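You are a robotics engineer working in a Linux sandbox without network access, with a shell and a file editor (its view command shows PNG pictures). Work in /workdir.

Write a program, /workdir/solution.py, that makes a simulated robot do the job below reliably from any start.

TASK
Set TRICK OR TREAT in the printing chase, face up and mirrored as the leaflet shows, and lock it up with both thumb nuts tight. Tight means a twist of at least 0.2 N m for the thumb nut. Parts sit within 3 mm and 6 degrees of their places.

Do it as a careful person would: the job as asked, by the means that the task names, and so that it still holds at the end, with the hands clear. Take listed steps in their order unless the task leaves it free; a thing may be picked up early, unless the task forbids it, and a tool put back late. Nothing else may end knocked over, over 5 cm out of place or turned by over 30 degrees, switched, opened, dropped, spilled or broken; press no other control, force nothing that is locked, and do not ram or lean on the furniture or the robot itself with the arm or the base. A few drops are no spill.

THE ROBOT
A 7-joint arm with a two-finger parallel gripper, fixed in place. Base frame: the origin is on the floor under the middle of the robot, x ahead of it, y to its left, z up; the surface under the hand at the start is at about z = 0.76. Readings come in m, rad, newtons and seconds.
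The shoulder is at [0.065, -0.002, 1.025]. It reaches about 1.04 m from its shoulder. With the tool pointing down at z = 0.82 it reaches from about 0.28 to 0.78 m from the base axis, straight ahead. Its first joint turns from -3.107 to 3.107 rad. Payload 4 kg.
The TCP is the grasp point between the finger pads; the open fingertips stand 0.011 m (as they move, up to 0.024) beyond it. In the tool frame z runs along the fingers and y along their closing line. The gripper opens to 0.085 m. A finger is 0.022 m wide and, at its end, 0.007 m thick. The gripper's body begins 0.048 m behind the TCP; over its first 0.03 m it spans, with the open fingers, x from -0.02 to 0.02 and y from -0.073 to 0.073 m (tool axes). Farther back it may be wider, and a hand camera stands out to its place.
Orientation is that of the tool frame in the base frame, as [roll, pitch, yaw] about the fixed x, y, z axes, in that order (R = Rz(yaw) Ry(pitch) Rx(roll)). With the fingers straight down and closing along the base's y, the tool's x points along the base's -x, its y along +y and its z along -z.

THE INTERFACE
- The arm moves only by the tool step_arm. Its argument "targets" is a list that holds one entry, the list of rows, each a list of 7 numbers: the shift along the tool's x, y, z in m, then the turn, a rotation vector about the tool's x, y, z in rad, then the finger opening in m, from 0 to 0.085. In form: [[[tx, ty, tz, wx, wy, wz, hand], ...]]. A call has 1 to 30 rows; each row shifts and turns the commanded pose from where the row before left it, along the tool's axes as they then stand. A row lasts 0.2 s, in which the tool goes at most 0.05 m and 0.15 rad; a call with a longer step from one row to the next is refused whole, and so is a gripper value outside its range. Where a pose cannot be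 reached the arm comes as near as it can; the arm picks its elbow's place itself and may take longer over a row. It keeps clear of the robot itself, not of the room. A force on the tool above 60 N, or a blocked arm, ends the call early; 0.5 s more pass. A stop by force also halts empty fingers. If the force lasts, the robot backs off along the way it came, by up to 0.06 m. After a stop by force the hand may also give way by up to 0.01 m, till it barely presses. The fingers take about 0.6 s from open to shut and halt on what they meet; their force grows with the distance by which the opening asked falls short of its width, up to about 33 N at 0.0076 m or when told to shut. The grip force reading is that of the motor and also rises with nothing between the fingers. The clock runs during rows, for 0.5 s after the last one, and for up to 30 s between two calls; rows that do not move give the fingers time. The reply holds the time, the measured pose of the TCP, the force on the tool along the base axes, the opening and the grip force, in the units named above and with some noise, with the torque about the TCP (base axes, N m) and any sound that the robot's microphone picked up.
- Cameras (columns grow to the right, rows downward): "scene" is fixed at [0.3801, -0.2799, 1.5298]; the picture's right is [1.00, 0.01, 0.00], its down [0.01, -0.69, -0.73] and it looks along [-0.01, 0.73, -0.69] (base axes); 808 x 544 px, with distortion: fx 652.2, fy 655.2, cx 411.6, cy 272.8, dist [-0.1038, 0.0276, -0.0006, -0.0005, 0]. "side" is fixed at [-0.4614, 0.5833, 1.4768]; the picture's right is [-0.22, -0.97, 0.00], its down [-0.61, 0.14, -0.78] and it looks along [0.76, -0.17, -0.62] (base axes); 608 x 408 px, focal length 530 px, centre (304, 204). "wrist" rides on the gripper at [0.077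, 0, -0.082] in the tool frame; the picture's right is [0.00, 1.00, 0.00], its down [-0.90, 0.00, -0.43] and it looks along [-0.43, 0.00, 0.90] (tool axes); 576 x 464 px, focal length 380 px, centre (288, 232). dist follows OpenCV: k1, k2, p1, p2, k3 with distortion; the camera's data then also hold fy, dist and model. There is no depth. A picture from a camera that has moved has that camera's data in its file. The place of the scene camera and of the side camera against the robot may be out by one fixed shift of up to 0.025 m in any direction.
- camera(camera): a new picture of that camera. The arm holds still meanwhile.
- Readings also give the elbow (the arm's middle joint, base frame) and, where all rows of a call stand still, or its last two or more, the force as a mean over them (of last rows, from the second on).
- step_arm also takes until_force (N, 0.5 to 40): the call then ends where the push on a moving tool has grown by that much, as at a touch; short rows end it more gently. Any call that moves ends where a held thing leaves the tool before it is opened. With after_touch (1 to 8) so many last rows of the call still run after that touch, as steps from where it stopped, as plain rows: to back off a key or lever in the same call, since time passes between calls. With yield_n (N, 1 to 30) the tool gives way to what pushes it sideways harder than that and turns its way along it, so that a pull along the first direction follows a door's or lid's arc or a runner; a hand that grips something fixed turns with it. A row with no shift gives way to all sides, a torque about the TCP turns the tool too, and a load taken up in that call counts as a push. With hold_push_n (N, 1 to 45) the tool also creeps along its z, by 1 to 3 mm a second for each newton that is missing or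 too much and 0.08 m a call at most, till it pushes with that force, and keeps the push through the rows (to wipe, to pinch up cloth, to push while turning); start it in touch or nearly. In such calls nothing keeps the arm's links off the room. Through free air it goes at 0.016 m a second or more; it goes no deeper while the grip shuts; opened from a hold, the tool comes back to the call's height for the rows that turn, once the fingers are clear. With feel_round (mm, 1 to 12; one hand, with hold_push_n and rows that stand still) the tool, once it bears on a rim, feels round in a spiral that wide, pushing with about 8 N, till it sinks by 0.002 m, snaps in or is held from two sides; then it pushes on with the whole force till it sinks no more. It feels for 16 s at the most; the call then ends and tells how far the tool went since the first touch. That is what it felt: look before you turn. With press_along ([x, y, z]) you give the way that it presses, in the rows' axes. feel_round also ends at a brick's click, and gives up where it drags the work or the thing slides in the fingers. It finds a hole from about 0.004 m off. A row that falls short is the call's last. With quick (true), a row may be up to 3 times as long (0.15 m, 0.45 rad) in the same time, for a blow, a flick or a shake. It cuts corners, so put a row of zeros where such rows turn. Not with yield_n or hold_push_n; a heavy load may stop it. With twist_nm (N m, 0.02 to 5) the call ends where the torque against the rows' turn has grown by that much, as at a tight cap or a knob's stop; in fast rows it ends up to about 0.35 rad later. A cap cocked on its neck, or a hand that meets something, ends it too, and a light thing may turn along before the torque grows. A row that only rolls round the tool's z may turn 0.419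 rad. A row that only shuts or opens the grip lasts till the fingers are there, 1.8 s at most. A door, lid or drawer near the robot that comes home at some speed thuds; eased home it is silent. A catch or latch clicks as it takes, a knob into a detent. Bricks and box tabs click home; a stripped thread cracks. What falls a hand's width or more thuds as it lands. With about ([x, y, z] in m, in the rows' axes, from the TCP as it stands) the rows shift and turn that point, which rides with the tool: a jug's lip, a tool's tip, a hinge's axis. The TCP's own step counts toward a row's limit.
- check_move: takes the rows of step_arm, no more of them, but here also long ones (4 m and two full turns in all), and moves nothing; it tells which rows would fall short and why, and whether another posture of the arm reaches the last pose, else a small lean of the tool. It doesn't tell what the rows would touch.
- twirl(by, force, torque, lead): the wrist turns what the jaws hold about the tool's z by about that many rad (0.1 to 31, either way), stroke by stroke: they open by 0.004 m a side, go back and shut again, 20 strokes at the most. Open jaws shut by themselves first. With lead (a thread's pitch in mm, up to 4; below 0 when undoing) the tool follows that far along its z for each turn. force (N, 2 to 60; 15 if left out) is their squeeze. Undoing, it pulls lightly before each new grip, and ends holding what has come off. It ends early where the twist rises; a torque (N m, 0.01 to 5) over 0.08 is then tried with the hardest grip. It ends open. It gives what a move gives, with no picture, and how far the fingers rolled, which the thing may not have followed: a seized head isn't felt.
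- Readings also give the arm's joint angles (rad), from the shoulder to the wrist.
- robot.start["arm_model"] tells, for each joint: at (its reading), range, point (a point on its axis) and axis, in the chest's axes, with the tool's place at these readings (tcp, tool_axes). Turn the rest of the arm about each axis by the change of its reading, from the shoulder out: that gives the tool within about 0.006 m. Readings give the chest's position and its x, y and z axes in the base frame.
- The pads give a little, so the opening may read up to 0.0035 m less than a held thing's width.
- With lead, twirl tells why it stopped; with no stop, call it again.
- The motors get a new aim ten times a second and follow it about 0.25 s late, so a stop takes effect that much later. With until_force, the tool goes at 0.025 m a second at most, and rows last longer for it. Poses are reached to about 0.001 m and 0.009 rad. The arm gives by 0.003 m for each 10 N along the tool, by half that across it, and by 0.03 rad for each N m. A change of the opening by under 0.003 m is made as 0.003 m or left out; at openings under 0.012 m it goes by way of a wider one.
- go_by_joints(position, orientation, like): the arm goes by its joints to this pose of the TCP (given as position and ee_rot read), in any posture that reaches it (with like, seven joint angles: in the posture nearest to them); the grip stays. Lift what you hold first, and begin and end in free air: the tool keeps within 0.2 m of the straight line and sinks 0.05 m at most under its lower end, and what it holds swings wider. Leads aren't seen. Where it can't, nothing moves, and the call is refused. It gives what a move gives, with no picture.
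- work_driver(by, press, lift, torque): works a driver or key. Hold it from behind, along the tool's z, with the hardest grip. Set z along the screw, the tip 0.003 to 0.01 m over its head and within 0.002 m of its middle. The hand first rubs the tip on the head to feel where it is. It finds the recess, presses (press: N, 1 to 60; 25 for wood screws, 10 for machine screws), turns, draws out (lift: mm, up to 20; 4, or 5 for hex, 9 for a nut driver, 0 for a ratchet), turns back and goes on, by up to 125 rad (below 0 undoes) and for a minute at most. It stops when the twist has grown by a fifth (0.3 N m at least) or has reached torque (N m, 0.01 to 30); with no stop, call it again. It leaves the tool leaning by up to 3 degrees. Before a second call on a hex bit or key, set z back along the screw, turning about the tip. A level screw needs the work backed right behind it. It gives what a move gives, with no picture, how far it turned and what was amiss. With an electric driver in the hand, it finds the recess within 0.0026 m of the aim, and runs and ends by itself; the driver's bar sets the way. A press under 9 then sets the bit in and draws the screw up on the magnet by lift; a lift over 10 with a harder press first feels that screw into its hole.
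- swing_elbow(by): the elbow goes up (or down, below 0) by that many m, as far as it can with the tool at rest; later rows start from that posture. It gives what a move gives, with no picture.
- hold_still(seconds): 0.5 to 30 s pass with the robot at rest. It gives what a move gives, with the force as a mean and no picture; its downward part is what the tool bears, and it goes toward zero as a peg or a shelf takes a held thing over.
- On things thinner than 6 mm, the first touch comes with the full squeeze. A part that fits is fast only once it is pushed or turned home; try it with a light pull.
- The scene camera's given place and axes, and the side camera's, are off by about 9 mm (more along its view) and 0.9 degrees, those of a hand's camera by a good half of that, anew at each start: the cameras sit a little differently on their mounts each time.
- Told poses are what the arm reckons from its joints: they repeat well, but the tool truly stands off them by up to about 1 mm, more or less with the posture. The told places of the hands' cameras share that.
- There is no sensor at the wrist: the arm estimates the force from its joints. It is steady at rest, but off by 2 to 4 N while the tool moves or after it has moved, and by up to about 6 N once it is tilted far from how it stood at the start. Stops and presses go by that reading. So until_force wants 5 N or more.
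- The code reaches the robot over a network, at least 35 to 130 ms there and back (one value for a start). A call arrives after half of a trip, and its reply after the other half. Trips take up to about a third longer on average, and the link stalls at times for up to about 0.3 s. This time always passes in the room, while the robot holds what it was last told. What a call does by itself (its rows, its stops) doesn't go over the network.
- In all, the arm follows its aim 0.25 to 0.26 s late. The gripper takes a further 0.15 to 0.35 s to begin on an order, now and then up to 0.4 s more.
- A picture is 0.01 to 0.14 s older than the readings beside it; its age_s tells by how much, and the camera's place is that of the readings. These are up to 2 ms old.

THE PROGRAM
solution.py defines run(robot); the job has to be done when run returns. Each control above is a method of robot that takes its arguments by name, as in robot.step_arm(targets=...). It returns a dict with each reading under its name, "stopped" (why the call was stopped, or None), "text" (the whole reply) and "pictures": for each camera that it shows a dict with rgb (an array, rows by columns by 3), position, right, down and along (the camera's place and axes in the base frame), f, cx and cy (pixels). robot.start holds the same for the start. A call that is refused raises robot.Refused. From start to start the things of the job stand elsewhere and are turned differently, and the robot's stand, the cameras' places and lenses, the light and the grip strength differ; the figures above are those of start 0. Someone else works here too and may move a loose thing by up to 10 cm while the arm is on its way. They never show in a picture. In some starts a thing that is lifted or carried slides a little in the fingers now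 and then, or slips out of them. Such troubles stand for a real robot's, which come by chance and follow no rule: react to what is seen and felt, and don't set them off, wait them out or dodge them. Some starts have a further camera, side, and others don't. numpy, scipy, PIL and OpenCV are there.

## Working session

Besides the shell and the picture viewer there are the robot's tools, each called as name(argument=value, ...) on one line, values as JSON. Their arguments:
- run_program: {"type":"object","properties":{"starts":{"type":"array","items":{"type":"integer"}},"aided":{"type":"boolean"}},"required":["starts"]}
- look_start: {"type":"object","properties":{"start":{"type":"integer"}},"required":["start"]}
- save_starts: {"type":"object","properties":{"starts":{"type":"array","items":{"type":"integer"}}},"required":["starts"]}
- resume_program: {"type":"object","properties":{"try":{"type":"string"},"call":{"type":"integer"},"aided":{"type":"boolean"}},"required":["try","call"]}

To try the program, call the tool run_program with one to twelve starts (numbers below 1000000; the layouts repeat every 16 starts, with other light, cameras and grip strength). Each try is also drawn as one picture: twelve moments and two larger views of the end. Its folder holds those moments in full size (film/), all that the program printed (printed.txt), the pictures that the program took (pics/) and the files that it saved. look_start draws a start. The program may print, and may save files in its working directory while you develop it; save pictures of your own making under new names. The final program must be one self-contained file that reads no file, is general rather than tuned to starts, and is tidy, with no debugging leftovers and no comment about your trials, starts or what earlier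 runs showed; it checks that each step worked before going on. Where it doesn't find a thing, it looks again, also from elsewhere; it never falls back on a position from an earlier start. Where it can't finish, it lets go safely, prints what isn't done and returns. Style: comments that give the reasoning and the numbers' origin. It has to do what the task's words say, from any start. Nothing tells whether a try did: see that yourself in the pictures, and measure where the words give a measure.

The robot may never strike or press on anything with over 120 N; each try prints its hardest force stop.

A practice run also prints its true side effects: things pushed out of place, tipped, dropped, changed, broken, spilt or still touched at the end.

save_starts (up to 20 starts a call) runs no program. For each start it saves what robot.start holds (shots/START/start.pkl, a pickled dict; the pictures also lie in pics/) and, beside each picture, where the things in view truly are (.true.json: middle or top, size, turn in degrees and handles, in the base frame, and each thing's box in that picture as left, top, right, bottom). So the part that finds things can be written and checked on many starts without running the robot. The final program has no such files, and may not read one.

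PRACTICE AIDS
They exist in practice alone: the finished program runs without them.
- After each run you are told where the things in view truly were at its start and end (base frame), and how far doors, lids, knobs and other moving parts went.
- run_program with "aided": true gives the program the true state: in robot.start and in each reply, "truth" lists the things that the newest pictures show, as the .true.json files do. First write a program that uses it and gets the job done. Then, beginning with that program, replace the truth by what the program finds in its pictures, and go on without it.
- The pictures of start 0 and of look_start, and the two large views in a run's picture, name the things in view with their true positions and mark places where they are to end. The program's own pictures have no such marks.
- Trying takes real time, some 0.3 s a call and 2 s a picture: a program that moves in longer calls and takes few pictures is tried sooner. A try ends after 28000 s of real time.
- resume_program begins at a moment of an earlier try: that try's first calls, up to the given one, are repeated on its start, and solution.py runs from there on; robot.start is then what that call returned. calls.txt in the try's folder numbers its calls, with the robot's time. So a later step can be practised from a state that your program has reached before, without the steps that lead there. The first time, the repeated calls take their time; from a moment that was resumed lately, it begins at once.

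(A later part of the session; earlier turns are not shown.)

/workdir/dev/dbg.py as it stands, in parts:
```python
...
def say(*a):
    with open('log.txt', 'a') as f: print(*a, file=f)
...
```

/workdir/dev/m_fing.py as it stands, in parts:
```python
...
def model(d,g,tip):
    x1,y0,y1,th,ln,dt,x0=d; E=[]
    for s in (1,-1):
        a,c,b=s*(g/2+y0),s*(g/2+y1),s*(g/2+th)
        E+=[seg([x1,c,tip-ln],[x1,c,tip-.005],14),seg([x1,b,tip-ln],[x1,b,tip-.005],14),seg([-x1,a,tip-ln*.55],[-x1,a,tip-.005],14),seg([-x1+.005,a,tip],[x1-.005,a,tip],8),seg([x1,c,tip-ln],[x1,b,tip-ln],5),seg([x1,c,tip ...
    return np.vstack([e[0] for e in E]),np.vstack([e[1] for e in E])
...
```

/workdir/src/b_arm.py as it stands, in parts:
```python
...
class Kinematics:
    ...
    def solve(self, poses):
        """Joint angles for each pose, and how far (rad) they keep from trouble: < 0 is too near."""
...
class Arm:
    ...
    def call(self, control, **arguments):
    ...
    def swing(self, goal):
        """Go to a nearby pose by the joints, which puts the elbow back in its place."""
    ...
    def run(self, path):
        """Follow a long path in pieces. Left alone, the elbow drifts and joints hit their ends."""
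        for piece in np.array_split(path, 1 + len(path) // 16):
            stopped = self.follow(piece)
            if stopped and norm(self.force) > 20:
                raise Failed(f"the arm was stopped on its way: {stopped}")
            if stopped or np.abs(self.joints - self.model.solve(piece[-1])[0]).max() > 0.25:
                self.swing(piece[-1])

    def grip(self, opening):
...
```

```bash
cd /workdir && cat dev/sub.py && python3 - <<'EOF'
p='src/b_arm.py'; s=open(p).read()
old='''            if stopped or np.abs(self.joints - self.model.solve(piece[-1])[0]).max() > 0.25:
                self.swing(piece[-1])
'''
new='''            drift = np.abs(self.joints - self.model.solve(piece[-1])[0]).max()
            if drift > 0.5:                           # the joints' way back would swing the tool wide
                say("   elbow", round(drift, 2), self.joints) #DBG
                self.call("swing_elbow", by=0.15)
            if stopped or drift > 0.25:
                self.swing(piece[-1])
'''
assert old in s; open(p,'w').write(s.replace(old,new))
EOF
for r in 0 2 16 11; do echo == $r; grep -E "^(FAILED|INJECT|DRAG|  pressed|  regained|adopted)" runs/024_start$r/log.txt | grep -v "slipped out" | cut -c1-120; done
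```

```text
def sub(f,a,b,n=1):
    s=open(f).read(); assert a in s,(f,a); open(f,'w').write(s.replace(a,b) if n==0 else s.replace(a,b,n))
def between(f,a,b,new):
    s=open(f).read(); i=s.index(a); j=s.index(b,i) if b else len(s); open(f,'w').write(s[:i]+new+s[j:])
== 0
INJECT drop bar [42. 31. 54.]
DRAG bar (array([-10.39,  -6.  ,   0.09]), np.float64(0.00016205964238021514))
  pressed [ 0.59 -0.09 -2.2  -0.09 -0.11 -0.21] [-1.2 -1.2  6.6]
FAILED there is no room to take the bar #135 t=274
INJECT drop bar [ 48. -17.  49.]
INJECT drop C [ 2. 41. 60.]
INJECT drop pumpkin [26.  7. 67.]
FAILED the pumpkin isn't lying as it was #544 t=1094
FAILED the pumpkin isn't lying as it was #580 t=1175
DRAG pumpkin (array([24.  , -0.02,  0.  ]), np.float64(0.00016205964238021514))
  pressed [ 0.05  0.24  0.14  0.09  0.   -0.09] [-0.8 -0.9  8.4]
FAILED there is no room to take the pumpkin #633 t=1294
FAILED the pumpkin isn't lying as it was #674 t=1389
INJECT drop T [  2. -43.  58.]
INJECT drop E [ 53. -54.  53.]
FAILED the T isn't lying as it was #1076 t=2167
INJECT drop T [ 90. -39.  52.]
DRAG T (array([12.  , -0.01,  0.  ]), np.float64(0.00016205964238021514))
  pressed [ 2.15 -0.04 -0.35  0.43 -0.11 -0.03] [-1.1 -0.1  6. ]
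FAILED there is no room to take the T #1246 t=2515
DRAG T (array([10.4 ,  5.99, -0.02]), np.float64(0.00016205964238021514))
  pressed [ 0.52  0.4  -0.67 -0.03  0.17  0.03] [ 0.8 -1.1  7.8]
FAILED there is no room to take the T #1276 t=2580
DRAG T (array([12.  , -0.01,  0.  ]), np.float64(0.00016205964238021514))
  pressed [ 1.08  0.3  -0.51 -0.09  0.    0.02] [-0.1 -2.3  8.7]
FAILED there is no room to take the T #1305 t=2643
INJECT drop nut [56. 59. 73.]
== 2
INJECT drop bar [50. 18. 53.]
INJECT drop bar [ 52. -12.  51.]
DRAG C (array([24.  , -0.05,  0.  ]), np.float64(0.00016205964238021514))
  pressed [ 0.33  0.3   0.75  0.21  0.11 -0.09] [-2.4 -1.2  4. ]
FAILED there is no room to take the C #265 t=499
INJECT drop C [39. 75. 69.]
INJECT drop R [47. 72. 66.]
INJECT drop A [ 25. -39.  53.]
FAILED the A isn't lying as it was #790 t=1538
INJECT drop R [ 80. -69.  67.]
INJECT drop lock [114.  13.  72.]
FAILED the lock didn't go down into its place #1136 t=2201
FAILED the T has left its place #1234 t=2407
FAILED the T isn't lying as it was #1336 t=2655
FAILED the A isn't lying as it was #1409 t=2820
DRAG T None
FAILED there is no room to take the T #1557 t=3086
adopted 15
FAILED the lock didn't go down into its place #1617 t=3196
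INJECT shove [-3.6  3.5  2.5]
INJECT drop nut [119.  42.  64.]
  regained [24.33  0.37 -0.75 -0.02 -0.04 -4.29]
FAILED the chase isn't where it was #1764 t=3515
INJECT drop nut [122. -50.  56.]
== 16
FAILED the fingers met something on their way to the bar #64 t=130
INJECT drop bar [ 7.  7. 66.]
INJECT drop K [10. 40. 52.]
FAILED the K isn't lying as it was #241 t=449
INJECT drop C [16. 32. 61.]
DRAG I (array([24.  , -0.01,  0.  ]), np.float64(0.00016205964238021514))
  pressed [-0.09  0.33  1.24  0.09 -0.11 -0.09] [-0.2 -1.9  5.1]
FAILED there is no room to take the I #469 t=874
INJECT drop pumpkin [ 4. 13. 54.]
DRAG R (array([-12.  ,   0.02,   0.09]), np.float64(0.00016205964238021514))
  pressed [ 1.18  2.17 -0.73  0.72 -0.4   0.03] [1.8 0.4 4.6]
FAILED there is no room to take the R #735 t=1380
INJECT drop R [52. 13. 58.]
INJECT drop A [ 29. -51.  56.]
INJECT shove [-4.4  1.9 -0.9]
INJECT drop E [ 35. -57.  54.]
  regained [23.1  -0.27 -0.47 -0.11 -0.06 -3.48]
FAILED the chase isn't where it was #1145 t=2192
DRAG R (array([23.96,  1.45, -0.02]), np.float64(0.00016205964238021514))
  pressed [-1.    0.24  0.19  0.03  0.11 -0.09] [ 1.9 -1.7  5.7]
FAILED there is no room to take the R #1240 t=2371
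INJECT drop lock [118.  -4.  55.]
INJECT drop nut [109.  52.  57.]
== 11
INJECT drop bar [47. 32. 52.]
INJECT drop bar [ 37. -13.  50.]
INJECT drop C [33. 37. 53.]
INJECT drop I [64. 27. 59.]
INJECT drop pumpkin [-14.  10.  69.]
INJECT drop bat [79. 22. 67.]
FAILED the T isn't lying as it was #770 t=1425
INJECT shove [1.8 7.6 1.3]
DRAG R (array([-12.  ,   0.01,   0.03]), np.float64(0.00016205964238021514))
  pressed [ 2.29  0.41 -1.01  0.38 -0.4   0.09] [ 0.8 -0.1  5.1]
FAILED there is no room to take the R #913 t=1692
  regained [25.36 -0.18 -0.55 -0.03  0.07 -2.28]
FAILED the chase isn't where it was #945 t=1746
INJECT drop R [ 81. -26.  67.]
FAILED the R isn't lying as it was #1011 t=1880
INJECT drop T [ 86. -59.  56.]
DRAG T None
FAILED there is no room to take the T #1225 t=2314
DRAG T None
FAILED there is no room to take the T #1264 t=2396
DRAG T None
FAILED there is no room to take the T #1301 t=2480
DRAG T None
FAILED there is no room to take the T #1337 t=2557
DRAG T None
FAILED there is no room to take the T #1374 t=2639
DRAG T None
FAILED there is no room to take the T #1410 t=2719
DRAG T None
FAILED there is no room to take the T #1446 t=2792
```

```bash
cd /workdir && awk '/INJECT drop R \[ 80/{f=1} f{print} /adopted 15/{n=1} n&&/INJECT shove/{exit}' runs/024_start2/log.txt | grep -vE "^(   stop|  width|  in hand|  chase|   resync)" | cut -c1-150 | awk '!/^  set/ || ($4+0<0.62) || /set T/' | head -110
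```

```text
INJECT drop R [ 80. -69.  67.]
FAILED the part slipped out of the fingers #979 t=1898
close: [('R', 0.71, 0, array([ 81., -69.,  23.]))] 4 #996 t=1931
pick R lean 0 last True tilt 0 t=1947 #998 seen R 0.84 [-0.05  0.14 -0.11 -0.05 -0.03  0.31]
  part [ 0.01  0.45 39.95 -0.11 -0.21  0.43] room 1.3
  part [ 0.23 -0.22 17.33  0.03 -0.07  0.13] room 1.3
  down #1010 [-0.1   0.12  0.43  0.04 -0.1   0.08] [-2.4 -1.3  4.8]
  home [-0.1   0.12  0.43  0.04 -0.1   0.08] [-2.4 -1.3  4.8]
  slid [ 0.15  0.04  0.43  0.09 -0.21  0.08] [ 0.8 -2.7  2.7]
-- done 15 #1016
  set T T 0.83 [ 0.68  0.06 -0.23  0.    0.01  0.21]
  set T T 0.89 [ 0.53 -0.23 -0.11 -0.01  0.01 -0.12]
pick T lean 15 last False tilt 16 t=1995 #1027 seen T 0.89 [ 0.28 -0.03 -0.02  0.   -0.   -0.06]
  down [-0.08  0.58  0.    0.13 -0.12  0.1 ] [-1.1  0.6  5.1]
-- done 15 #1042
close: [('T', 0.83, 0, array([-135.,   50.,    1.]))] 4 #1053 t=2040
pick T lean 0 last True tilt 0 t=2043 #1055 seen T 0.85 [-0.08 -0.48 -0.12 -0.02  0.01 -0.26]
  part [ 0.58  0.5  40.13  0.01  0.    0.16] room 2.2
  part [ 0.06  0.18 17.83  0.01  0.01  0.14] room 2.2
  down #1068 [-0.15  0.04  0.53 -0.01 -0.12  0.08] [-2.4 -0.3  4.9]
  home [-0.15  0.04  0.53 -0.01 -0.12  0.08] [-2.4 -0.3  4.9]
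  slid [ 0.24  0.24  0.73  0.1  -0.23  0.02] [ 0.4 -2.   3.8]
  set T T 0.87 [ 0.82  0.   -0.02 -0.    0.02  1.1 ]
-- done 16 #1074
  set T T 0.86 [ 0.54 -0.1  -0.02 -0.01 -0.01  0.34]
  set T T 0.85 [ 0.49 -0.38  0.01 -0.    0.01 -0.  ]
  set T T 0.88 [ 0.61  0.    0.04 -0.01 -0.01  0.76]
pick lock lean 0 last True tilt 0 t=2091 #1084 seen lock 0.65 [-0.33  0.67 -0.05 -0.06 -0.02 -0.03]
INJECT drop lock [114.  13.  72.]
FAILED the part slipped out of the fingers #1099 t=2119
close: [('lock', 0.68, 17, array([141.,   6.,  20.]))] 4 #1117 t=2150
pick lock lean 17 last True tilt 17 t=2181 #1124 seen lock 0.78 [ 0.32  0.15 -0.51  0.01  0.18  0.25]
  part [ 0.27  0.21 40.14  0.11  0.03  0.01] room 4.2
  part [ 0.13 -0.17 28.76  0.05  0.09  0.07] room 4.3
  down #1135 [-0.09  0.29 10.96  0.11  0.15  0.  ] [-1.3 -0.8  1.2]
  home [-0.23  0.29  9.66  0.05  0.15  0.01] [-1.3 -0.7 -0.9]
FAILED the lock didn't go down into its place #1136 t=2201
  down [-0.49 -0.18  0.63 -0.3  -0.05  0.13] [-1.3 -1.1  1. ]
close: [] 4 #1159 t=2251
stock: missing [] [('nut', 0.86, 2), ('nut', 0.77, 0), ('lock', 0.75, 0)]
  set T T 0.86 [ 0.44  0.49 -0.19  0.   -0.01 -0.17]
  set T T 0.87 [ 0.63 -0.13 -0.02 -0.01  0.01  0.12]
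  set T T 0.84 [ 0.71  0.2  -0.04 -0.   -0.01  0.87]
pick lock lean 0 last True tilt 0 t=2306 #1186 seen lock 0.66 [ 0.74  0.35 -0.26 -0.01  0.1   0.05]
FAILED the part slipped out of the fingers #1194 t=2318
close: [] 4 #1212 t=2357
stock: missing [] [('nut', 0.85, 2), ('nut', 0.77, 0), ('lock', 0.76, 0)]
  set T T 0.86 [ 0.32  0.39 -0.03 -0.01  0.01  0.01]
  set T T 0.88 [ 3.31  0.16 -0.06 -0.    0.01 -0.21]
  set T T 0.78 [ 3.43  0.23 -0.09 -0.01  0.    0.64]
FAILED the T has left its place #1234 t=2407
close: [] 4 #1247 t=2432
stock: missing [] [('nut', 0.82, 1), ('nut', 0.78, 0), ('lock', 0.74, 0), ('E', 0.79, 4), ('T', 0.82, 0), ('T', 0.87, 0), ('R', 0.73, 0), ('A', 0.81, 
pick T lean 0 last False tilt 6 t=2499 #1271 seen T 0.93 [-0.26  0.31  0.07  0.02  0.03  0.01]
  down [-0.    0.08 -0.41  0.07 -0.04  0.15] [-1.  -0.9  2.3]
-- done 11 #1283
close: [('T', 0.8, 0, array([-235.,  -50.,    1.]))] 4 #1296 t=2547
pick R lean 0 last False tilt 6 t=2586 #1306 seen R 0.85 [ 0.34  0.14  0.1  -0.02 -0.02 -0.46]
  down [-0.19 -0.76 -1.27 -0.08 -0.09  0.01] [-1.9 -0.9  3.8]
-- done 11 #1318
close: [('R', 0.73, 0, array([-186.,   23.,    1.]))] 4 #1332 t=2642
pick T lean 0 last False tilt 0 t=2655 #1336 seen T 0.03 [-0.45  0.91  0.   -0.02  0.02 -0.24]
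FAILED the T isn't lying as it was #1336 t=2655
close: [] 4 #1355 t=2691
stock: missing [] [('nut', 0.85, 2), ('nut', 0.82, 0), ('lock', 0.73, 0), ('E', 0.86, 0), ('A', 0.85, 0), ('T', 0.8, 0), ('R', 0.73, 0), ('T', 0.78, 1
pick E lean 0 last False tilt 0 t=2753 #1378 seen E 0.85 [-0.44  0.73  0.04  0.06  0.06 -0.14]
  down [-0.09  0.3   0.17 -0.09 -0.   -0.2 ] [-0.7 -1.8  5.7]
-- done 11 #1390
close: [('E', 0.77, 0, array([-135.,  -50.,    1.]))] 4 #1403 t=2802
pick A lean 0 last False tilt 0 t=2820 #1409 seen A 0.16 [ 3.58  1.96 -0.03 -0.01  0.01 -0.25]
FAILED the A isn't lying as it was #1409 t=2820
close: [] 4 #1430 t=2864
stock: missing [] [('nut', 0.86, 1), ('nut', 0.82, 0), ('lock', 0.75, 0), ('T', 0.8, 0), ('R', 0.73, 0), ('T', 0.77, 122), ('E', 0.85, 0), ('A', 0.83,
  set T T 0.87 [ 0.4   0.5  -0.18 -0.   -0.01 -0.03]
pick T lean 0 last True tilt 0 t=2914 #1452 seen T 0.84 [ 0.4   0.29 -0.12  0.01 -0.02  0.2 ]
  part [ 0.03  0.42 40.34  0.17  0.05  0.12] room 1.8
  part [ 0.25 -0.72 17.34  0.09  0.07  0.2 ] room 1.8
  down #1464 [ 0.22 -0.06  0.54  0.05  0.17  0.14] [-1.9 -1.6  6.2]
  home [ 0.22 -0.06  0.54  0.05  0.17  0.14] [-1.9 -1.6  6.2]
  slid [ 0.19  0.3   0.84  0.11 -0.06  0.02] [ 0.6 -2.1  3.4]
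  set T T 0.88 [ 0.33  0.34  0.01 -0.   -0.   -0.02]
-- done 12 #1470
pick A lean 0 last False tilt 0 t=2943 #1472 seen A 0.87 [-0.14  0.18 -0.08  0.   -0.06  0.16]
  down [-0.54 -1.06  1.09 -0.05 -0.01  0.04] [-1.3 -0.7  2.3]
-- done 12 #1484
close: [('A', 0.73, 0, array([-235.,  -52.,    1.]))] 4 #1498 t=2998
pick A lean 0 last True tilt 0 t=3006 #1502 seen A 0.83 [ 0.18  0.49 -0.12  0.   -0.03  0.47]
  part [ 0.88 -0.16 40.46  0.08  0.06  0.29] room 2.4
  part [-0.25 -0.22 17.55  0.02  0.09  0.24] room 2.4
  down #1513 [0.24 0.13 0.75 0.03 0.15 0.21] [-1.7 -2.6  5.6]
  home [0.24 0.13 0.75 0.03 0.15 0.21] [-1.7 -2.6  5.6]
  slid [0.06 0.06 0.75 0.03 0.04 0.21] [ 1.2 -2.4  4.1]
-- done 13 #1519
pick E lean 0 last True tilt 0 t=3033 #1521 seen E 0.84 [ 0.09  0.5  -0.12 -0.01 -0.07 -0.11]
  part [ 1.21  0.08 39.68  0.04 -0.09  0.08] room 2.3
  part [ 0.45 -0.8  17.29 -0.03 -0.07  0.09] room 2.3
  down #1532 [ 0.19  0.22  0.49  0.01  0.06 -0.01] [-2.9 -2.8  5.4]
  home [ 0.19  0.22  0.49  0.01  0.06 -0.01] [-2.9 -2.8  5.4]
  slid [ 0.23  0.07  0.39  0.01 -0.05 -0.01] [-0.4 -3.1  3. ]
-- done 14 #1538
pick R lean 0 last True tilt 0 t=3061 #1540 seen R 0.85 [ 0.16  0.29 -0.13 -0.01 -0.01  0.36]
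  part [ 0.31  0.27 40.18 -0.07 -0.17  0.24] room 2.4
  part [ 0.69 -0.73 17.46 -0.15 -0.15  0.33] room 2.4
  down #1551 [ 0.31  0.16  0.56 -0.16 -0.08 -0.23] [-2.9 -1.7  5.8]
  home [ 0.31  0.16  0.56 -0.16 -0.08 -0.23] [-2.9 -1.7  5.8]
  slid [ 0.07  0.15  0.46 -0.05 -0.19 -0.17] [ 0.5 -1.   1.7]
-- done 15 #1557
DRAG T None
FAILED there is no room to take the T #1557 t=3086
close: [] 4 #1569 t=3104
```

```bash
cd /workdir && awk '/DRAG T None/{f=1} f{print} f&&/INJECT shove/{exit}' runs/024_start2/log.txt | grep -vE "^(   stop|  width|   resync)" | cut -c1-170 | awk '!/^  set/ || /set T/' | head -60; grep -n "lock" src/c_shapes.py
```

```text
DRAG T None
FAILED there is no room to take the T #1557 t=3086
close: [] 4 #1569 t=3104
stock: missing [] [('nut', 0.81, 4), ('nut', 0.79, 0), ('lock', 0.75, 0), ('T', 0.85, 0)]
adopted 15
  chase 0.74 [ 0.05 -0.31  0.    0.    0.    0.07]
  set T T 0.88 [ 0.46  0.54  0.    0.   -0.02  0.15]
  set T T 0.88 [ 0.73  0.55  0.11 -0.01  0.01 -0.27]
  set T T 0.82 [ 0.95  0.01  0.02 -0.01 -0.01 -0.29]
pick lock lean 0 last True tilt 0 t=3159 #1598 seen lock 0.69 [-0.23  0.86  0.05 -0.09 -0.03  0.12]
  in hand 0.58 [-0.42  0.   -0.03 -0.02 -0.03 -0.15] or 0.58 [-0.42  0.   -0.03 -0.02 -0.03 -0.15]
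  chase 0.78 [-0.04  0.32  0.   -0.    0.    0.  ]
  part [ 0.32 -0.1  40.35  0.05  0.07  0.42] room 3.6
  in hand 0.6 [ 0.03  0.04 -0.03 -0.07 -0.   -0.03] or 0.6 [ 0.03  0.04 -0.03 -0.07 -0.   -0.03]
  chase 0.8 [ 0.02 -0.03  0.   -0.   -0.   -0.01]
  part [-0.32 -0.28 28.41  0.04  0.05 -0.05] room 3.7
  down #1613 [ 0.13  0.93 19.11 -0.45  0.27 -0.07] [-0.5 -0.2  2.8]
  down #1615 [ 0.41  0.08 19.21 -0.22 -0.02  0.04] [-0.6 -1.6  2.2]
  home [ 0.41  0.79 18.91 -0.45  0.09  0.16] [-1.9  0.6  1.3]
FAILED the lock didn't go down into its place #1617 t=3196
  in hand 0.6 [ 0.02  0.01 -0.02 -0.   -0.05 -0.11] or 0.6 [ 0.02  0.01 -0.02 -0.   -0.05 -0.11]
  down [-0.1  -0.22 -1.    0.3   0.15  0.31] [-1.  -0.6  5.7]
close: [] 4 #1641 t=3251
stock: missing [] [('nut', 0.81, 4), ('nut', 0.79, 0), ('lock', 0.74, 0)]
  chase 0.73 [-0.14 -0.22 -0.01 -0.   -0.   -0.03]
  set T T 0.85 [ 0.46  0.29 -0.2  -0.01 -0.02  0.02]
  set T T 0.9 [ 0.66  0.55 -0.02 -0.    0.01 -0.2 ]
  set T T 0.84 [ 0.86  0.59 -0.03 -0.01 -0.01  0.19]
pick lock lean 0 last True tilt 0 t=3293 #1665 seen lock 0.67 [ 0.8   0.45 -0.27 -0.01  0.11  0.04]
  in hand 0.61 [-0.27 -0.   -0.03  0.01 -0.04 -0.06] or 0.61 [-0.27 -0.   -0.03  0.01 -0.04 -0.06]
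  chase 0.79 [-0.14  0.22 -0.   -0.   -0.   -0.06]
  part [ 0.53 -0.2  39.61 -0.05  0.04  0.15] room 3.8
  in hand 0.62 [ 0.03 -0.02 -0.03  0.   -0.02 -0.01] or 0.62 [ 0.03 -0.02 -0.03  0.   -0.02 -0.01]
  chase 0.79 [-0.    0.13  0.   -0.    0.    0.  ]
  part [ 0.39 -0.16 28.22 -0.06  0.03  0.18] room 3.8
  down #1677 [ 0.2   0.82 -0.99 -0.02  0.06  0.13] [-1.5  0.6  1.8]
  home [ 0.2   0.82 -0.99 -0.02  0.06  0.13] [-1.5  0.6  1.8]
  chase 0.78 [ 0.34 -0.12  0.   -0.    0.    0.03]
-- done 17 #1681
INJECT shove [-3.6  3.5  2.5]
56:        """An upright prism on a convex outline that runs anticlockwise."""
138:# The type as it is seen from above, traced from close pictures (mm): the block's width, the
177:# A block is 30 mm long. Its body is 21.3 mm high, and the inked face stands 2 mm above that.
181:def block_shape(width, *outlines):
212:def lock_shape():
238:SHAPES = {name: block_shape(*glyph) for name, glyph in GLYPHS.items()}
240:SHAPES["lock"] = lock_shape()
242:TWO_WAY = ("bar", "lock", "I", "O")                   # alike after half a turn
```

```bash
cd /workdir && cat src/c_shapes.py | cut -c1-130
```

```text
# ---------------------------------------------------------------------------------- shapes

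WOOD, INK, RED, BRASS, STEEL = range(5)


def rectangle(x0, x1, y0, y1):
    return [(x0, y0), (x1, y0), (x1, y1), (x0, y1)]


def circle(x, y, radius, corners=24):
    t = np.arange(corners) * 2 * np.pi / corners
    return np.c_[x + radius * np.cos(t), y + radius * np.sin(t)]


def mirrored(half, flip=(-1, 1)):
    return list(half) + [tuple(np.multiply(p, flip)) for p in half[::-1]]


def inside(outline, points):
    outline = np.array(outline, np.float32)
    return np.array([cv2.pointPolygonTest(outline, (float(x), float(y)), True) for x, y in points])


def middles(length, step):
    """Fractions of a length at the middles of equal pieces, each about a step long."""
    count = max(1, int(round(length / step)))
    return (np.arange(count) + 0.5) / count


class Shape:
    """What a thing looks like and the room it takes, in its own frame. It is built in mm.

    edges:   rows of point, direction, the normals of the two faces that meet there, and style
    patches: rows of point, normal and colour
    solids:  convex pieces, as their corners
    """
    SHARP, ROUND, INKED = range(3)

    def __init__(self, step):
        self.step, self.edges, self.patches, self.solids = step, [], [], []

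    def edge(self, a, b, one, other, style=SHARP, step=None):
        a, b = np.array(a, float), np.array(b, float)
        for t in middles(norm(b - a), step or self.step):
            self.edges.append(np.r_[(a + t * (b - a)) * MM, unit(b - a), one, other, style])

    def loop(self, outline, z, style=SHARP, step=None, facing=Z):
        for a, b in zip(outline, np.roll(outline, -1, 0)):
            if norm(a - b) > 0.5:
                self.edge([*a, z], [*b, z], facing, facing, style, step)

    def patch(self, point, normal, colour):
        self.patches.append(np.r_[np.multiply(point, MM), normal, colour])

    def prism(self, outline, low, high, colour, top=True):
        """An upright prism on a convex outline that runs anticlockwise."""
        outline = np.array(outline, float)
        after = np.roll(outline, -1, 0)
        normals = unit(np.cross(np.c_[after - outline, np.zeros(len(outline))], Z))
        style = self.ROUND if len(outline) > 4 else self.SHARP
        for a, b, normal, before in zip(outline, after, normals, np.roll(normals, 1, 0)):
            self.edge([*a, low], [*b, low], normal, -Z)
            self.edge([*a, high], [*b, high], normal, Z)
            self.edge([*a, low], [*a, high], normal, before, style)
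            for s, t in grid(middles(norm(b - a), 2 * self.step), middles(high - low, 2 * self.step)):
                self.patch([*(a + s * (b - a)), low + t * (high - low)], normal, colour)
        size = np.ptp(outline, axis=0)
        face = outline.min(0) + size * grid(*[middles(s, 1.4 * self.step) for s in size])
        for x, y in face[inside(outline, face) > 1]:
            self.patch([x, y, low], -Z, colour)
            if top:
                self.patch([x, y, high], Z, colour)
        self.solids.append(np.array([[*p, z] for z in (low, high) for p in outline]) * MM)
        return self

    def add(self, other, place):
        """Take in another shape, in a pose."""
        for mine, rows in ((self.edges, other.edges), (self.patches, other.patches)):
            ways = rows[:, 3:-1].reshape(len(rows), -1, 3) @ place[:3, :3].T
            mine += list(np.c_[apply(place, rows[:, :3]), ways.reshape(len(rows), -1), rows[:, -1]])
        self.solids += [apply(place, solid) for solid in other.solids]
        return self

    def done(self):
        self.edges, self.patches = np.array(self.edges), np.array(self.patches)
        self.planes = [np.unique(ConvexHull(s).equations.round(7), axis=0) for s in self.solids]
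        # Where two pieces join flush there is no edge to see.
        point, one, other = self.edges[:, :3], self.edges[:, 6:9] * 1e-4, self.edges[:, 9:12] * 1e-4
        flush = (self.holds(point + one - other) | self.holds(point + other - one)) \
            & ~self.holds(point + one + other) & (norm(one - other) > 1e-4)
        self.edges = self.edges[~flush]
        self.corners = np.vstack(self.solids)
        self.middle = (self.corners.min(0) + self.corners.max(0)) / 2
        self.radius = norm(self.corners - self.middle).max()
        return self

    def gap(self, points):
        """About how far points are outside the thing; below zero they are in it."""
        return np.min([(points @ p[:, :3].T + p[:, 3]).max(-1) for p in self.planes], axis=0)

    def holds(self, points):
        return self.gap(points) < 0

    def hides(self, points, eyes):
        """Whether the thing is in the way between points and eyes (arrays that broadcast)."""
        hidden = False
        for planes in self.planes:
            here = points @ planes[:, :3].T + planes[:, 3] + 0.2 * MM
            there = eyes @ planes[:, :3].T + planes[:, 3]
            crossing = here / (here - there + 1e-12)
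            enters = np.where(there < here, crossing, 0).max(-1)
            leaves = np.where(there < here, 1, crossing).min(-1)
            hidden = hidden | (np.maximum(enters, 0) < leaves)
        return hidden

    def shows(self, eyes):
        """Which edges and which patches can be seen from each eye (in the thing's frame)."""
        eyes = eyes[:, None]
        sight = unit(eyes - self.edges[:, :3])
        one, other = (np.sum(sight * self.edges[:, k:k + 3], -1) for k in (6, 9))
        style = self.edges[:, 12]
        edges = np.where(style == self.ROUND, one * other < 0,
                         np.maximum(one, other) > np.where(style == self.INKED, 0.3, 0.05))
        facing = np.sum(unit(eyes - self.patches[:, :3]) * self.patches[:, 3:6], -1)
        facing[facing < 0.3] = 0
        if len(self.solids) > 1:
            edges &= ~self.hides(self.edges[:, :3], eyes)
            facing *= ~self.hides(self.patches[:, :3], eyes)
        return edges, facing


def box_skin(low, high, step):
    """Points all over a box."""
    points = grid(*[span(a, b, min(step, b - a)) for a, b in zip(low, high)])
    return points[(np.isclose(points, low) | np.isclose(points, high)).any(1)]


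# The type as it is seen from above, traced from close pictures (mm): the block's width, the
# outline of the inked face, and its holes.
GLYPHS = {
    "K": (24, [(-10.8, 12.5), (10.8, 12.5), (10.8, 7.3), (9.3, 7.3), (9.3, -7.3), (10.8, -7.3),
               (10.8, -12.5), (0.7, -12.5), (0.7, -7.3), (1.9, -7.3), (1.9, -3.3), (0.9, -2.9),
               (-3.4, -12.5), (-10.8, -12.5), (-10.8, -7.3), (-9, -7.1), (-4.8, 2.6), (-9.2, 7.3),
               (-10.8, 7.3)],
          [(-2.1, 7.2), (1.9, 7.2), (1.9, 3.1)]),
    "C": (19, mirrored([(8.3, 0), (7.4, 5.6), (5.2, 9.8), (2.6, 11.8), (-1.4, 12.5), (-5, 12),
                        (-8.3, 10.3), (-8.3, 2.3), (-2.5, 2.3), (-2.4, 5.6), (-1.2, 6.9),
                        (0.1, 6.2), (0.5, 4)], (1, -1))),
    "I": (14, mirrored([(5.85, 12.5), (5.85, 7.3), (4.3, 7.3), (4.3, -7.3), (5.85, -7.3),
                        (5.85, -12.5)])),
    "R": (22, [(9.85, 12.5), (9.85, 7.3), (8.6, 7.3), (8.6, -7.3), (9.85, -7.3), (9.85, -12.5),
               (-9.85, -12.5), (-9.85, -7.3), (-8.7, -7.2), (-8.5, -3.5), (-7.8, -1.9),
               (-6.3, -0.9), (-7.9, 0.9), (-8.7, 3.5), (-8.6, 7.6), (-7.5, 10.1), (-5.8, 11.7),
               (-3.2, 12.5)],
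          [(1.3, 6.9), (1.3, 2.1), (-0.6, 2.3), (-1.4, 3.5), (-1.4, 5.7), (-0.6, 6.8)],
          [(1.3, -2.3), (1.3, -7.2), (-1.4, -7.3), (-1.4, -3.6), (-0.6, -2.5)]),
    "T": (20, mirrored([(8.8, 12.5), (8.8, 4.8), (4.6, 4.8), (4.6, 7), (3.4, 7), (3.4, -7.3),
                        (4.9, -7.3), (4.9, -12.5)])),
    "O": (23, mirrored(mirrored([(0, 12.5), (3.4, 12.1), (6.4, 10.4), (8.7, 7.2), (10, 3.2),
                                 (10.3, 0)], (1, -1))),
          mirrored(mirrored([(0, 6.9), (1.2, 6.5), (1.8, 5.2)], (1, -1)))),
    "A": (21, mirrored([(4.3, 12.5), (8.2, -7.2), (9.3, -7.3), (9.3, -12.5)]),
          mirrored([(0, 5.3), (1.1, -1.3)]), mirrored([(1.7, -4.7), (2, -7.2)])),
    "E": (16, [(6.8, 12.5), (6.8, 7.3), (5.7, 7.3), (5.7, -7.3), (6.8, -7.3), (6.8, -12.5),
               (-6.8, -12.5), (-6.8, -2.3), (-2.3, -2.3), (-2.3, -7.1), (0, -7.1), (0, -1.7),
               (-1.8, -1.6), (-1.8, 2), (0, 2.2), (0, 7.1), (-2.3, 7.1), (-2.3, 2.8), (-6.8, 2.8),
               (-6.8, 12.5)]),
    "pumpkin": (25, [(-2.2, 6.5), (-2.9, 12), (0, 12.5), (1.4, 6.4)] + mirrored(
        [(4.5, 6.5), (7.5, 5.2), (10, 2), (11.3, -2.7), (10.4, -7), (7.8, -10.6), (4.8, -11.9),
         (2.6, -11.7), (0, -12.4)]),
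        [(4.3, 2.9), (2.2, -1.5), (6.4, -1.5)], [(-4.3, 2.9), (-2.2, -1.5), (-6.4, -1.5)],
        mirrored([(1.2, -7.3), (1.3, -6.1), (4, -5.7), (6.5, -4.7), (5.2, -7.3), (2.8, -8.9),
                  (0, -9.4)])),
    "bat": (29, mirrored([(0, 5.2), (1.6, 7.5), (2, 2.3), (3.2, 2.6), (7.4, 7.3), (13.3, -0.4),
                          (9.9, -0.6), (8.2, -5.2), (5.3, -3.5), (3.3, -7), (1.7, -6), (0, -7.5)])),
}
# A block is 30 mm long. Its body is 21.3 mm high, and the inked face stands 2 mm above that.
BODY, FACE = 21.3, 23.3


def block_shape(width, *outlines):
    shape = Shape(4).prism(rectangle(-width / 2, width / 2, -15, 15), 0, BODY, WOOD, top=False)
    for k, outline in enumerate(outlines):
        outline = np.array(outline, float)
        if (cv2.contourArea(outline.astype(np.float32), True) > 0) != (k == 0):
            outline = outline[::-1]                    # so that the ink is always on the left
        shape.loop(outline, FACE, Shape.INKED, 2.5)
    face = grid(span(0.8 - width / 2, width / 2 - 0.8, 2), span(-14, 14, 2))
    depth = np.min([inside(o, face) * (-1 if k else 1) for k, o in enumerate(outlines)], axis=0)
    for (x, y), d in zip(face, depth):
        if abs(d) > 0.6:
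            shape.patch([x, y, FACE if d > 0 else BODY + 1], Z, INK if d > 0 else WOOD)
    return shape.done()


# The chase's frame has its origin on the floor, in the middle of the closed wall, with x along the
# rows towards the studs. These are mm.
STUD_X, STUD_Y, STUD_TOP = 115.3, 46.45, 20
GROOVE_Y, GROOVE_DEPTH = 23.4, 3


def chase_shape():
    shape = Shape(5).prism(rectangle(-11.5, 136.4, -74, 74), -10, 0, STEEL)
    shape.prism(rectangle(-11.5, 0, -74, 74), 0, 12, STEEL)
    for side in (1, -1):
        shape.prism(rectangle(0, 100, *sorted((side * 62.4, side * 74))), 0, 12, STEEL)
        shape.prism(circle(STUD_X, side * STUD_Y, 3, 12), 0, STUD_TOP, STEEL)
        shape.loop(np.array(rectangle(0.7, 100.9, side * 14.8, side * 32)), 0)
    return shape.done()


def lock_shape():
    shape = Shape(4).prism(rectangle(-14, 14, -61, 61), 0, 12, STEEL)
    for side in (1, -1):
        shape.loop(circle(0, side * STUD_Y, 3.5, 12), 12)
    return shape.prism(rectangle(-7, 7, -12, 12), 12, 26, INK).done()


def nut_shape():
    shape = Shape(3).prism(circle(0, 0, 7), 0, 15.5, BRASS)
    shape.loop(circle(0, 0, 3.3, 18), 0, facing=-Z)
    return shape.prism(circle(0, 0, 12.7), 15.5, 25.7, BRASS).done()


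def finger_shape(opening):
    """The edges of the two fingertips that the wrist camera sees well, in the tool frame."""
    shape, half, tip = Shape(2), opening / 2 / MM, fingertip(opening) / MM
    for side in (1, -1):
        inner, seam, outer = side * (half - 0.06), side * (half + 1.49), side * (half + 6.58)
        for a, b in (((10.88, seam, -36), (10.88, seam, -5)), ((10.88, outer, -36), (10.88, outer, -5)),
                     ((-10.88, inner, -20), (-10.88, inner, -5)), ((-6, inner, 0), (6, inner, 0)),
                     ((10.88, seam, -37.35), (10.88, outer, -37.35)),
                     ((10.88, seam, -3.17), (10.88, outer, -3.17))):
            shape.edge(a + tip * Z, b + tip * Z, X, X)
    return np.array(shape.edges)


SHAPES = {name: block_shape(*glyph) for name, glyph in GLYPHS.items()}
SHAPES["bar"] = Shape(4).prism(rectangle(-49.5, 49.5, -8, 8), 0, 15, RED).done()
SHAPES["lock"] = lock_shape()
SHAPES["nut"] = nut_shape()
TWO_WAY = ("bar", "lock", "I", "O")                   # alike after half a turn
CHASE = SHAPES["chase"] = chase_shape()
# The chase stands in the middle of a board. The board's frame has its origin under its middle, on the table.
BOARD_HALF, BOARD_TOP = np.array([370, 115]) * MM, 6 * MM
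CHASE_ON_BOARD = pose(position=np.array([-64.4, 0, 16.2]) * MM)
```

```bash
cd /workdir && cat src/d_vision.py
```

```text
# ---------------------------------------------------------------------------------- seeing

def sample(image, pixels, interpolation=cv2.INTER_LINEAR):
    flat = np.clip(pixels, -1e4, 1e4).astype(np.float32).reshape(len(pixels), -1, 2)
    return cv2.remap(image, flat, None, interpolation).reshape(pixels.shape[:-1] + image.shape[2:])


def tone_of(rgb):
    """Square roots even out the grain between light and dark."""
    return cv2.GaussianBlur(16 * np.sqrt(rgb.astype(np.float32) + 4), (0, 0), 0.6)


class View:
    """A wrist picture and where it was taken from."""

    def __init__(self, picture, told_mount, mount, opening):
        axes = np.array([picture["right"], picture["down"], picture["along"]]).T
        self.tool = pose(Rotation.from_matrix(axes).as_matrix(), picture["position"]) \
            @ inverse(told_mount)
        self.rgb, self.opening = picture["rgb"], opening
        self.focus, self.centre = picture["f"], np.array([picture["cx"], picture["cy"]])
        self.tone = tone_of(self.rgb)
        self.mount_at(mount)

    def mount_at(self, mount):
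        self.camera = self.tool @ mount
        self.eye = self.camera[:3, 3]
        self.free = np.zeros(self.rgb.shape[:2], np.uint8)     # 1 where no finger is in the way
        self.free[4:-4, 4:-4] = 1
        for box in hand_boxes(self.opening)[:6] + np.array([[-0.7 * MM], [0.7 * MM]]):
            corners = self.project(apply(self.tool, grid(*box.T))).astype(np.int32)
            cv2.fillConvexPoly(self.free, cv2.convexHull(corners), 0)

    def project(self, points):
        local = (points - self.eye) @ self.camera[:3, :3]
        return local[..., :2] / np.maximum(local[..., 2:], 0.01) * self.focus + self.centre

    def rays(self, pixels):
        """Directions through pixels, one unit long along the camera's axis."""
        flat = (pixels - self.centre) / self.focus
        return flat @ self.camera[:3, :2].T + self.camera[:3, 2]

    def sees(self, points):
        return sample(self.free, self.project(points), cv2.INTER_NEAREST) > 0

    def across(self, points, along):
        """Pixels of points on edges, and the edges' normals in the picture (to their right)."""
        pixels = self.project(points)
        way = unit(self.project(points + along * 1e-4) - pixels)
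        return pixels, way[..., ::-1] * [-1, 1]

    def misses(self, place, edges, reach):
        """Look across each edge, so many pixels either way, for its match in the picture.

        Returns the points, by how many pixels each misses, the pixels that it gains for each
        metre that it moves, and the match's weight.
        """
        points = apply(place, edges[:, :3])
        pixels, normal = self.across(points, edges[:, 3:6] @ place[:3, :3].T)
        steps = np.arange(-reach - 1, reach + 1.01, 0.5)
        strip = steps[:, None, None] * normal[:, None, None] \
            + np.array([[-1.2], [0], [1.2]]) * (normal[:, ::-1] * [1, -1])[:, None, None]
        profile = sample(self.tone, pixels[:, None, None] + strip, cv2.INTER_CUBIC).mean(2)
        change = profile[:, 2:] - profile[:, :-2]
        slope = norm(change)
        # From ink to wood the picture always gets warmer, even where the ink shines.
        slope[(edges[:, 12:] == Shape.INKED) & (change @ [1, 0, -0.7] < 0)] = 0
        before, middle, after, steps = slope[:, :-2], slope[:, 1:-1], slope[:, 2:], steps[2:-2]
        merit = ((middle >= after) & (middle > before)) * np.minimum(middle, 20) \
            * np.exp(-(steps / reach) ** 2)
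        best = np.arange(len(edges)), merit.argmax(1)
        before, middle, after = before[best], middle[best], after[best]
        miss = steps[best[1]] + 0.25 * (before - after) / (before - 2 * middle + after - 1e-6)
        weight = (merit[best] > 0) * np.clip((middle - 2.5) / 8, 0, 1)
        local = (points - self.eye) @ self.camera[:3, :3]
        gain = np.c_[normal, -np.sum(normal * local[:, :2], 1) / local[:, 2]] / local[:, 2:]
        return points, np.clip(miss, -reach, reach), self.focus * gain @ self.camera[:3, :3].T, weight


def levers(points, gain, origin):
    """How matches respond to a shift, and to a turn about an origin."""
    return np.c_[gain, np.cross(points - origin, gain)]


def robust_step(jacobian, miss, weight, reach, stiffness, pull):
    """Least squares with a prior, in which matches that disagree with the rest fade out."""
    step = np.zeros(jacobian.shape[1])
    for _ in range(4):
        w = weight / (1 + ((miss - jacobian @ step) / (reach / 3.5)) ** 2)
        step = np.linalg.solve(jacobian.T @ (jacobian * w[:, None]) + stiffness,
                               jacobian.T @ (w * miss) + stiffness @ pull)
    return step


def in_sight(shape, place, view, others=()):
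    """Which edges a view shows of a thing, and how squarely it sees each patch (0 if not at all)."""
    edges, facing = (a[0] for a in shape.shows(apply(inverse(place), view.eye[None])))
    points = apply(place, np.r_[shape.edges[:, :3], shape.patches[:, :3]])
    clear = view.sees(points)
    middle = apply(place, shape.middle)
    for other, there in others:
        centre = apply(there, other.middle)
        if norm(np.cross(centre - middle, unit(view.eye - middle))) < shape.radius + other.radius:
            back = inverse(there)
            clear &= ~other.hides(apply(back, points), apply(back, view.eye))
    return edges & clear[:len(edges)], facing * clear[len(edges):]


def fit(shape, place, views, others=(), reaches=(4, 3, 2, 1.5), slack=(0.01, 0.3), axes=np.eye(3)):
    """Slide a shape's edges onto those in the pictures, and return its pose.

    slack is how far (m, rad) the first pose may be out: two numbers, or six along given axes.
    """
    frame = np.kron(np.eye(2), axes)
    stiffness = frame @ np.diag(np.repeat(slack, 6 // len(slack)) ** -2.0) @ frame.T
    centred = pose(position=shape.middle)
    first = place @ centred
    for k, reach in enumerate(reaches):
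        if k % 2 == 0:
            shown = [(v, shape.edges[in_sight(shape, place, v, others)[0]]) for v in views]
        found = [view.misses(place, edges, reach) for view, edges in shown if len(edges)]
        if not found:
            break
        points, miss, gain, weight = (np.concatenate(a) for a in zip(*found))
        now = place @ centred
        step = robust_step(levers(points, gain, now[:3, 3]), miss, weight, reach, stiffness,
                           np.r_[(first - now)[:3, 3], turn_between(now, first)])
        place = nudged(now, step) @ inverse(centred)
    return place


def mount_from_fingers(views):
    """A first place for the camera: the shift within 18 mm that best lays the fingers on theirs."""
    shifts = grid(*[span(-0.018, 0.018, 0.0012)] * 3)
    total = np.zeros(len(shifts))
    for view in views:
        view.mount_at(MOUNT)
        edges = finger_shape(view.opening)
        points = apply(view.tool, edges[:, :3] - shifts[:, None])
        pixels, normal = view.across(points, edges[:, 3:6] @ view.tool[:3, :3].T)
        total += np.sum(sample(grain_of(view.tone, 1.5), pixels) * doubled(normal), (1, 2))
    return shifted(MOUNT, shifts[total.argmax()])


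def calibrate(views, mount, chase=None):
    """Refine the camera's place on the hand, from the fingers and, if given, the chase too.

    The fingers tie the camera to the pads. The chase, seen from many sides, fixes its turn.
    """
    stiffness = np.diag(np.repeat([0.005, 0.01, 0.01, 0.02], 3) ** -2.0)
    for reach in (4, 3, 3, 2, 2, 1.5, 1.5):
        rows = []
        for view in views:
            view.mount_at(mount)
            things = [(view.tool, finger_shape(view.opening), 0)]
            if chase is not None:
                things.append((chase, CHASE.edges[in_sight(CHASE, chase, view)[0]], 1))
            for place, edges, loose in things:
                if len(edges):
                    points, miss, gain, weight = view.misses(place, edges, reach)
                    by_camera = -levers(points, gain, view.eye) @ np.kron(np.eye(2), view.tool[:3, :3])
                    rows.append((np.c_[by_camera, loose * levers(points, gain, place[:3, 3])],
                                 miss, weight))
        step = robust_step(*(np.concatenate(a) for a in zip(*rows)), reach, stiffness, np.zeros(12))
        mount = nudged(mount, step[:6])
        if chase is not None:
            chase = nudged(chase, step[6:])
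    for view in views:
        view.mount_at(mount)
    return mount, chase


def doubled(direction):
    """A direction at twice its angle, so that opposite ways become the same."""
    u, v = direction[..., 0], direction[..., 1]
    return np.stack([u * u - v * v, 2 * u * v], -1)


def grain_of(tone, blur):
    """The edges' normals at twice their angle: one unit long on a clear edge, nought on a flat."""
    u, v = (cv2.Sobel(tone, cv2.CV_32F, *way, scale=1 / 8) for way in ((1, 0), (0, 1)))
    tensor = cv2.GaussianBlur(np.dstack([(u * u).sum(2), (v * v).sum(2), (u * v).sum(2)]),
                              (0, 0), blur)
    uu, vv, uv = np.moveaxis(tensor, 2, 0)
    return np.dstack([uu - vv, 2 * uv]) / (uu + vv + 30)[..., None]


def colours_of(rgb, wood):
    """How much (-1 to 1) each pixel looks like wood, ink, red paint, brass and steel.

    Colours are taken as log ratios to the board's, which removes the light's strength and cast.
    The borders lie between the clusters that these materials make in wrist pictures.
    """
    light, green, blue = np.moveaxis(np.log((rgb + 6.0) / (wood + 6)), -1, 0)
    red, yellow = light - green, green - blue
    warm = (light + 2.2 * yellow + 0.78) / 0.4
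    lit = (light + 1.6) / 0.3
    brass = np.minimum.reduce([(yellow + np.maximum(light, 0) - 0.3) / 0.15, (0.4 - red) / 0.1, lit])
    glare = np.minimum((blue - 0.4) / 0.1, 0.6)
    return np.clip(np.stack([
        np.minimum.reduce([warm, (0.35 - red) / 0.1, (0.65 - yellow) / 0.15, lit]),
        -warm,
        np.minimum((red - 0.4 * np.maximum(yellow, 0) - 0.25) / 0.1, lit),
        np.maximum(brass, glare),
        np.minimum(np.maximum((-0.1 - yellow) / 0.1, -0.3), lit)], -1), -1, 1).astype(np.float32)


def features(view, middle, half, scale, wood, blur):
    """Colours and grain of a square cut from a view; all nought where the view is blocked."""
    size = (2 * half + 1,) * 2
    warp = np.c_[np.eye(2) * scale, half - scale * middle]
    rgb = view.rgb if scale > 0.8 else cv2.GaussianBlur(view.rgb, (0, 0), 0.4 / scale)
    rgb = cv2.warpAffine(rgb, warp, size, borderMode=cv2.BORDER_REPLICATE)
    free = cv2.warpAffine(view.free, warp, size, flags=cv2.INTER_NEAREST)
    return np.dstack([colours_of(rgb, wood), grain_of(tone_of(rgb), blur)]) * free[..., None]


def standing(shape, rotations):
    """Poses with these rotations in which a shape rests on z = 0, its middle over the origin."""
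    poses = np.tile(np.eye(4), (len(rotations), 1, 1))
    poses[:, :3, :3] = rotations
    poses[:, :2, 3] = -(rotations @ shape.middle)[:, :2]
    poses[:, 2, 3] = -(rotations[:, 2] @ shape.corners.T).min(1)
    return poses


def search(shape, rotations, spots, views, wood, keep=3):
    """Try a shape in every rotation, resting on every spot. Returns the best (score, pose)s."""
    poses = standing(shape, rotations)
    centre = spots.mean(0)
    poses[:, :3, 3] += centre
    lift = shape.middle[2] * Z
    scores = np.zeros((len(poses), len(spots)), np.float32)
    for view in views:
        middle = view.project(centre + lift)
        scale = min(1, 30 * norm(view.eye - centre) / (shape.radius * view.focus))
        edges, facing = shape.shows(np.einsum("ni,nij->nj", view.eye - poses[:, :3, 3], poses[:, :3, :3]))
        pixels, normal = view.across(carried(poses, shape.edges[:, :3]),
                                     shape.edges[:, 3:6] @ rotations.transpose(0, 2, 1))
        grain = doubled(normal) / np.maximum(edges.sum(1), 1)[:, None, None]
        facing /= facing.sum(1, keepdims=True) + 1e-6
        e, p = np.nonzero(edges), np.nonzero(facing)
        pixels = np.r_[pixels[e], pixels[e], view.project(carried(poses, shape.patches[:, :3]))[p]]
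        channel = np.r_[np.repeat([5, 6], len(e[0])), shape.patches[p[1], 6].astype(int)]
        pixels = np.rint((pixels - middle) * scale).astype(int)
        shifts = np.rint((view.project(spots + lift) - middle) * scale).astype(int)
        half = int(np.abs(pixels).max() + np.abs(shifts).max())
        if half > 400:
            continue
        cut = features(view, middle, half, scale, wood, 1.2)
        stride = np.array([1, 2 * half + 1]) * cut.shape[2]
        index = (pixels + half) @ stride + channel
        used = np.bincount(index, minlength=cut.size) > 0
        template = sparse.csr_matrix(
            (np.r_[grain[e].T.ravel(), 0.6 * facing[p]].astype(np.float32),
             (np.r_[e[0], e[0], p[0]], (np.cumsum(used) - 1)[index])), (len(poses), used.sum()))
        for k in range(0, len(spots), 500):           # in batches, to spare memory
            scores[:, k:k + 500] += template @ cut.ravel()[
                np.flatnonzero(used)[:, None] + shifts[k:k + 500] @ stride]
    best, found = scores.argmax(1), []
    for k in np.argsort(-scores.max(1)):
        if all(norm(turn_between(poses[k], other)) > 0.5 for _, other in found):
            found.append((scores[k, best[k]] / len(views), shifted(poses[k], spots[best[k]] - centre)))
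            if len(found) == keep:
                break
    return found


def agreement(shape, place, views, wood, others=()):
    """How well (up to 1) pictures bear out a pose: by edges, by colours, and how much was seen."""
    total, count = np.zeros(2), np.zeros(2)
    for view in views:
        edges, facing = in_sight(shape, place, view, others)
        if edges.sum() < 5 or facing.sum() < 1:
            continue
        edges = shape.edges[edges]
        # The shapes are true to about 0.5 mm, which from close by is more than a pixel.
        fair = max(0.9, 0.5 * MM * view.focus / norm(view.eye - place[:3, 3]))
        _, miss, _, weight = view.misses(place, edges, 3 if fair > 1.2 else 2)
        pixels = view.project(apply(place, shape.patches[facing > 0, :3]))
        colours = colours_of(sample(view.rgb, pixels[None]), wood)[0]
        colours = colours[np.arange(len(pixels)), shape.patches[facing > 0, 6].astype(int)]
        total += weight @ np.exp(-(miss / fair) ** 2), colours @ facing[facing > 0]
        count += len(edges), facing.sum()
    return (*(total / np.maximum(count, 1)), count[0] / len(shape.edges))


def sweep(view, neighbours, floor, ceiling):
    """Surface points of one view: for each textured patch, the height at which others match it."""
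    # A straight edge matches all along itself, so it takes two views that lie in different ways.
    ways = [unit((v.eye - view.eye) * [1, 1, 0]) for v in neighbours]
    pairs = [(a, b) for a, b in itertools.combinations(range(len(ways)), 2)
             if abs(ways[a] @ ways[b]) < 0.9]
    if not pairs:
        return np.zeros((0, 3))

    def halved(v):
        grey = cv2.resize(v.tone[..., 1:].mean(2), None, fx=0.5, fy=0.5, interpolation=cv2.INTER_AREA)
        return grey - 128, cv2.erode(v.free, np.ones((9, 9)))[::2, ::2].copy()

    def mean(image):
        return cv2.blur(image, (5, 5))

    grey, free = halved(view)
    average = mean(grey)
    variance = mean(grey * grey) - average ** 2
    chosen = (variance > 20) & (free > 0)
    others = [(v, *halved(v)) for v in neighbours]
    size = grey.shape[::-1]
    frame = grid([0, size[0]], [0, size[1]]).astype(np.float32) * 0.5 + np.float32(size) / 4
    rays = view.rays(2 * frame + 0.5)
    # Levels evenly spaced in 1 / depth move the picture by the same 0.7 pixels each.
    levels = view.eye[2] - 1 / span(1 / (view.eye[2] - floor), 1 / (view.eye[2] - ceiling), 0.035)
    merit = np.zeros((len(levels), chosen.sum()), np.float32)
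    for k, level in enumerate(levels):
        corners = view.eye + rays * (level - view.eye[2]) / rays[:, 2:]
        matches = []
        for other, image, unblocked in others:
            warp = cv2.getPerspectiveTransform(
                (other.project(corners).astype(np.float32) - 0.5) / 2, frame)
            image = cv2.warpPerspective(image, warp, size)
            seen = cv2.warpPerspective(unblocked, warp, size, flags=cv2.INTER_NEAREST)[chosen]
            level_mean = mean(image)[chosen]
            spread = mean(image * image)[chosen] - level_mean ** 2
            matches.append(seen * (mean(image * grey)[chosen] - level_mean * average[chosen])
                           / np.sqrt((variance[chosen] + 1) * (np.abs(spread) + 1)))
        merit[k] = np.max([np.minimum(matches[a], matches[b]) for a, b in pairs], axis=0)
    best = merit.argmax(0)
    rival = np.where(np.abs(np.arange(len(levels))[:, None] - best) > 4, merit, -1).max(0)
    good = (merit.max(0) > 0.72) & (merit.max(0) > rival + 0.08) & (best > 0) & (best < len(levels) - 1)
    rays = view.rays(2 * np.argwhere(chosen)[good, ::-1] + 0.5)
    return view.eye + rays * (levels[best[good], None] - view.eye[2]) / rays[:, 2:]


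def stereo(views, table):
    """Points on surfaces up to 90 mm above the table, each found from two views at least."""
    clouds = []
    for view in views:
        others = sorted((v for v in views if norm(v.eye - view.eye) > 0.03),
                        key=lambda v: norm((v.eye - view.eye) * [1, 1, 2]))[:5]
        clouds.append(sweep(view, others, table - 0.012, table + 0.09))
    points = np.vstack(clouds)
    source = np.repeat(np.arange(len(views)), [len(c) for c in clouds])
    kept = np.zeros(len(points), bool)
    for k in np.unique(source):
        near = cKDTree(points[source != k]).query(points[source == k], 3, distance_upper_bound=0.003)[0]
        kept[source == k] = np.isfinite(near[:, 2])
    return points[kept]
```

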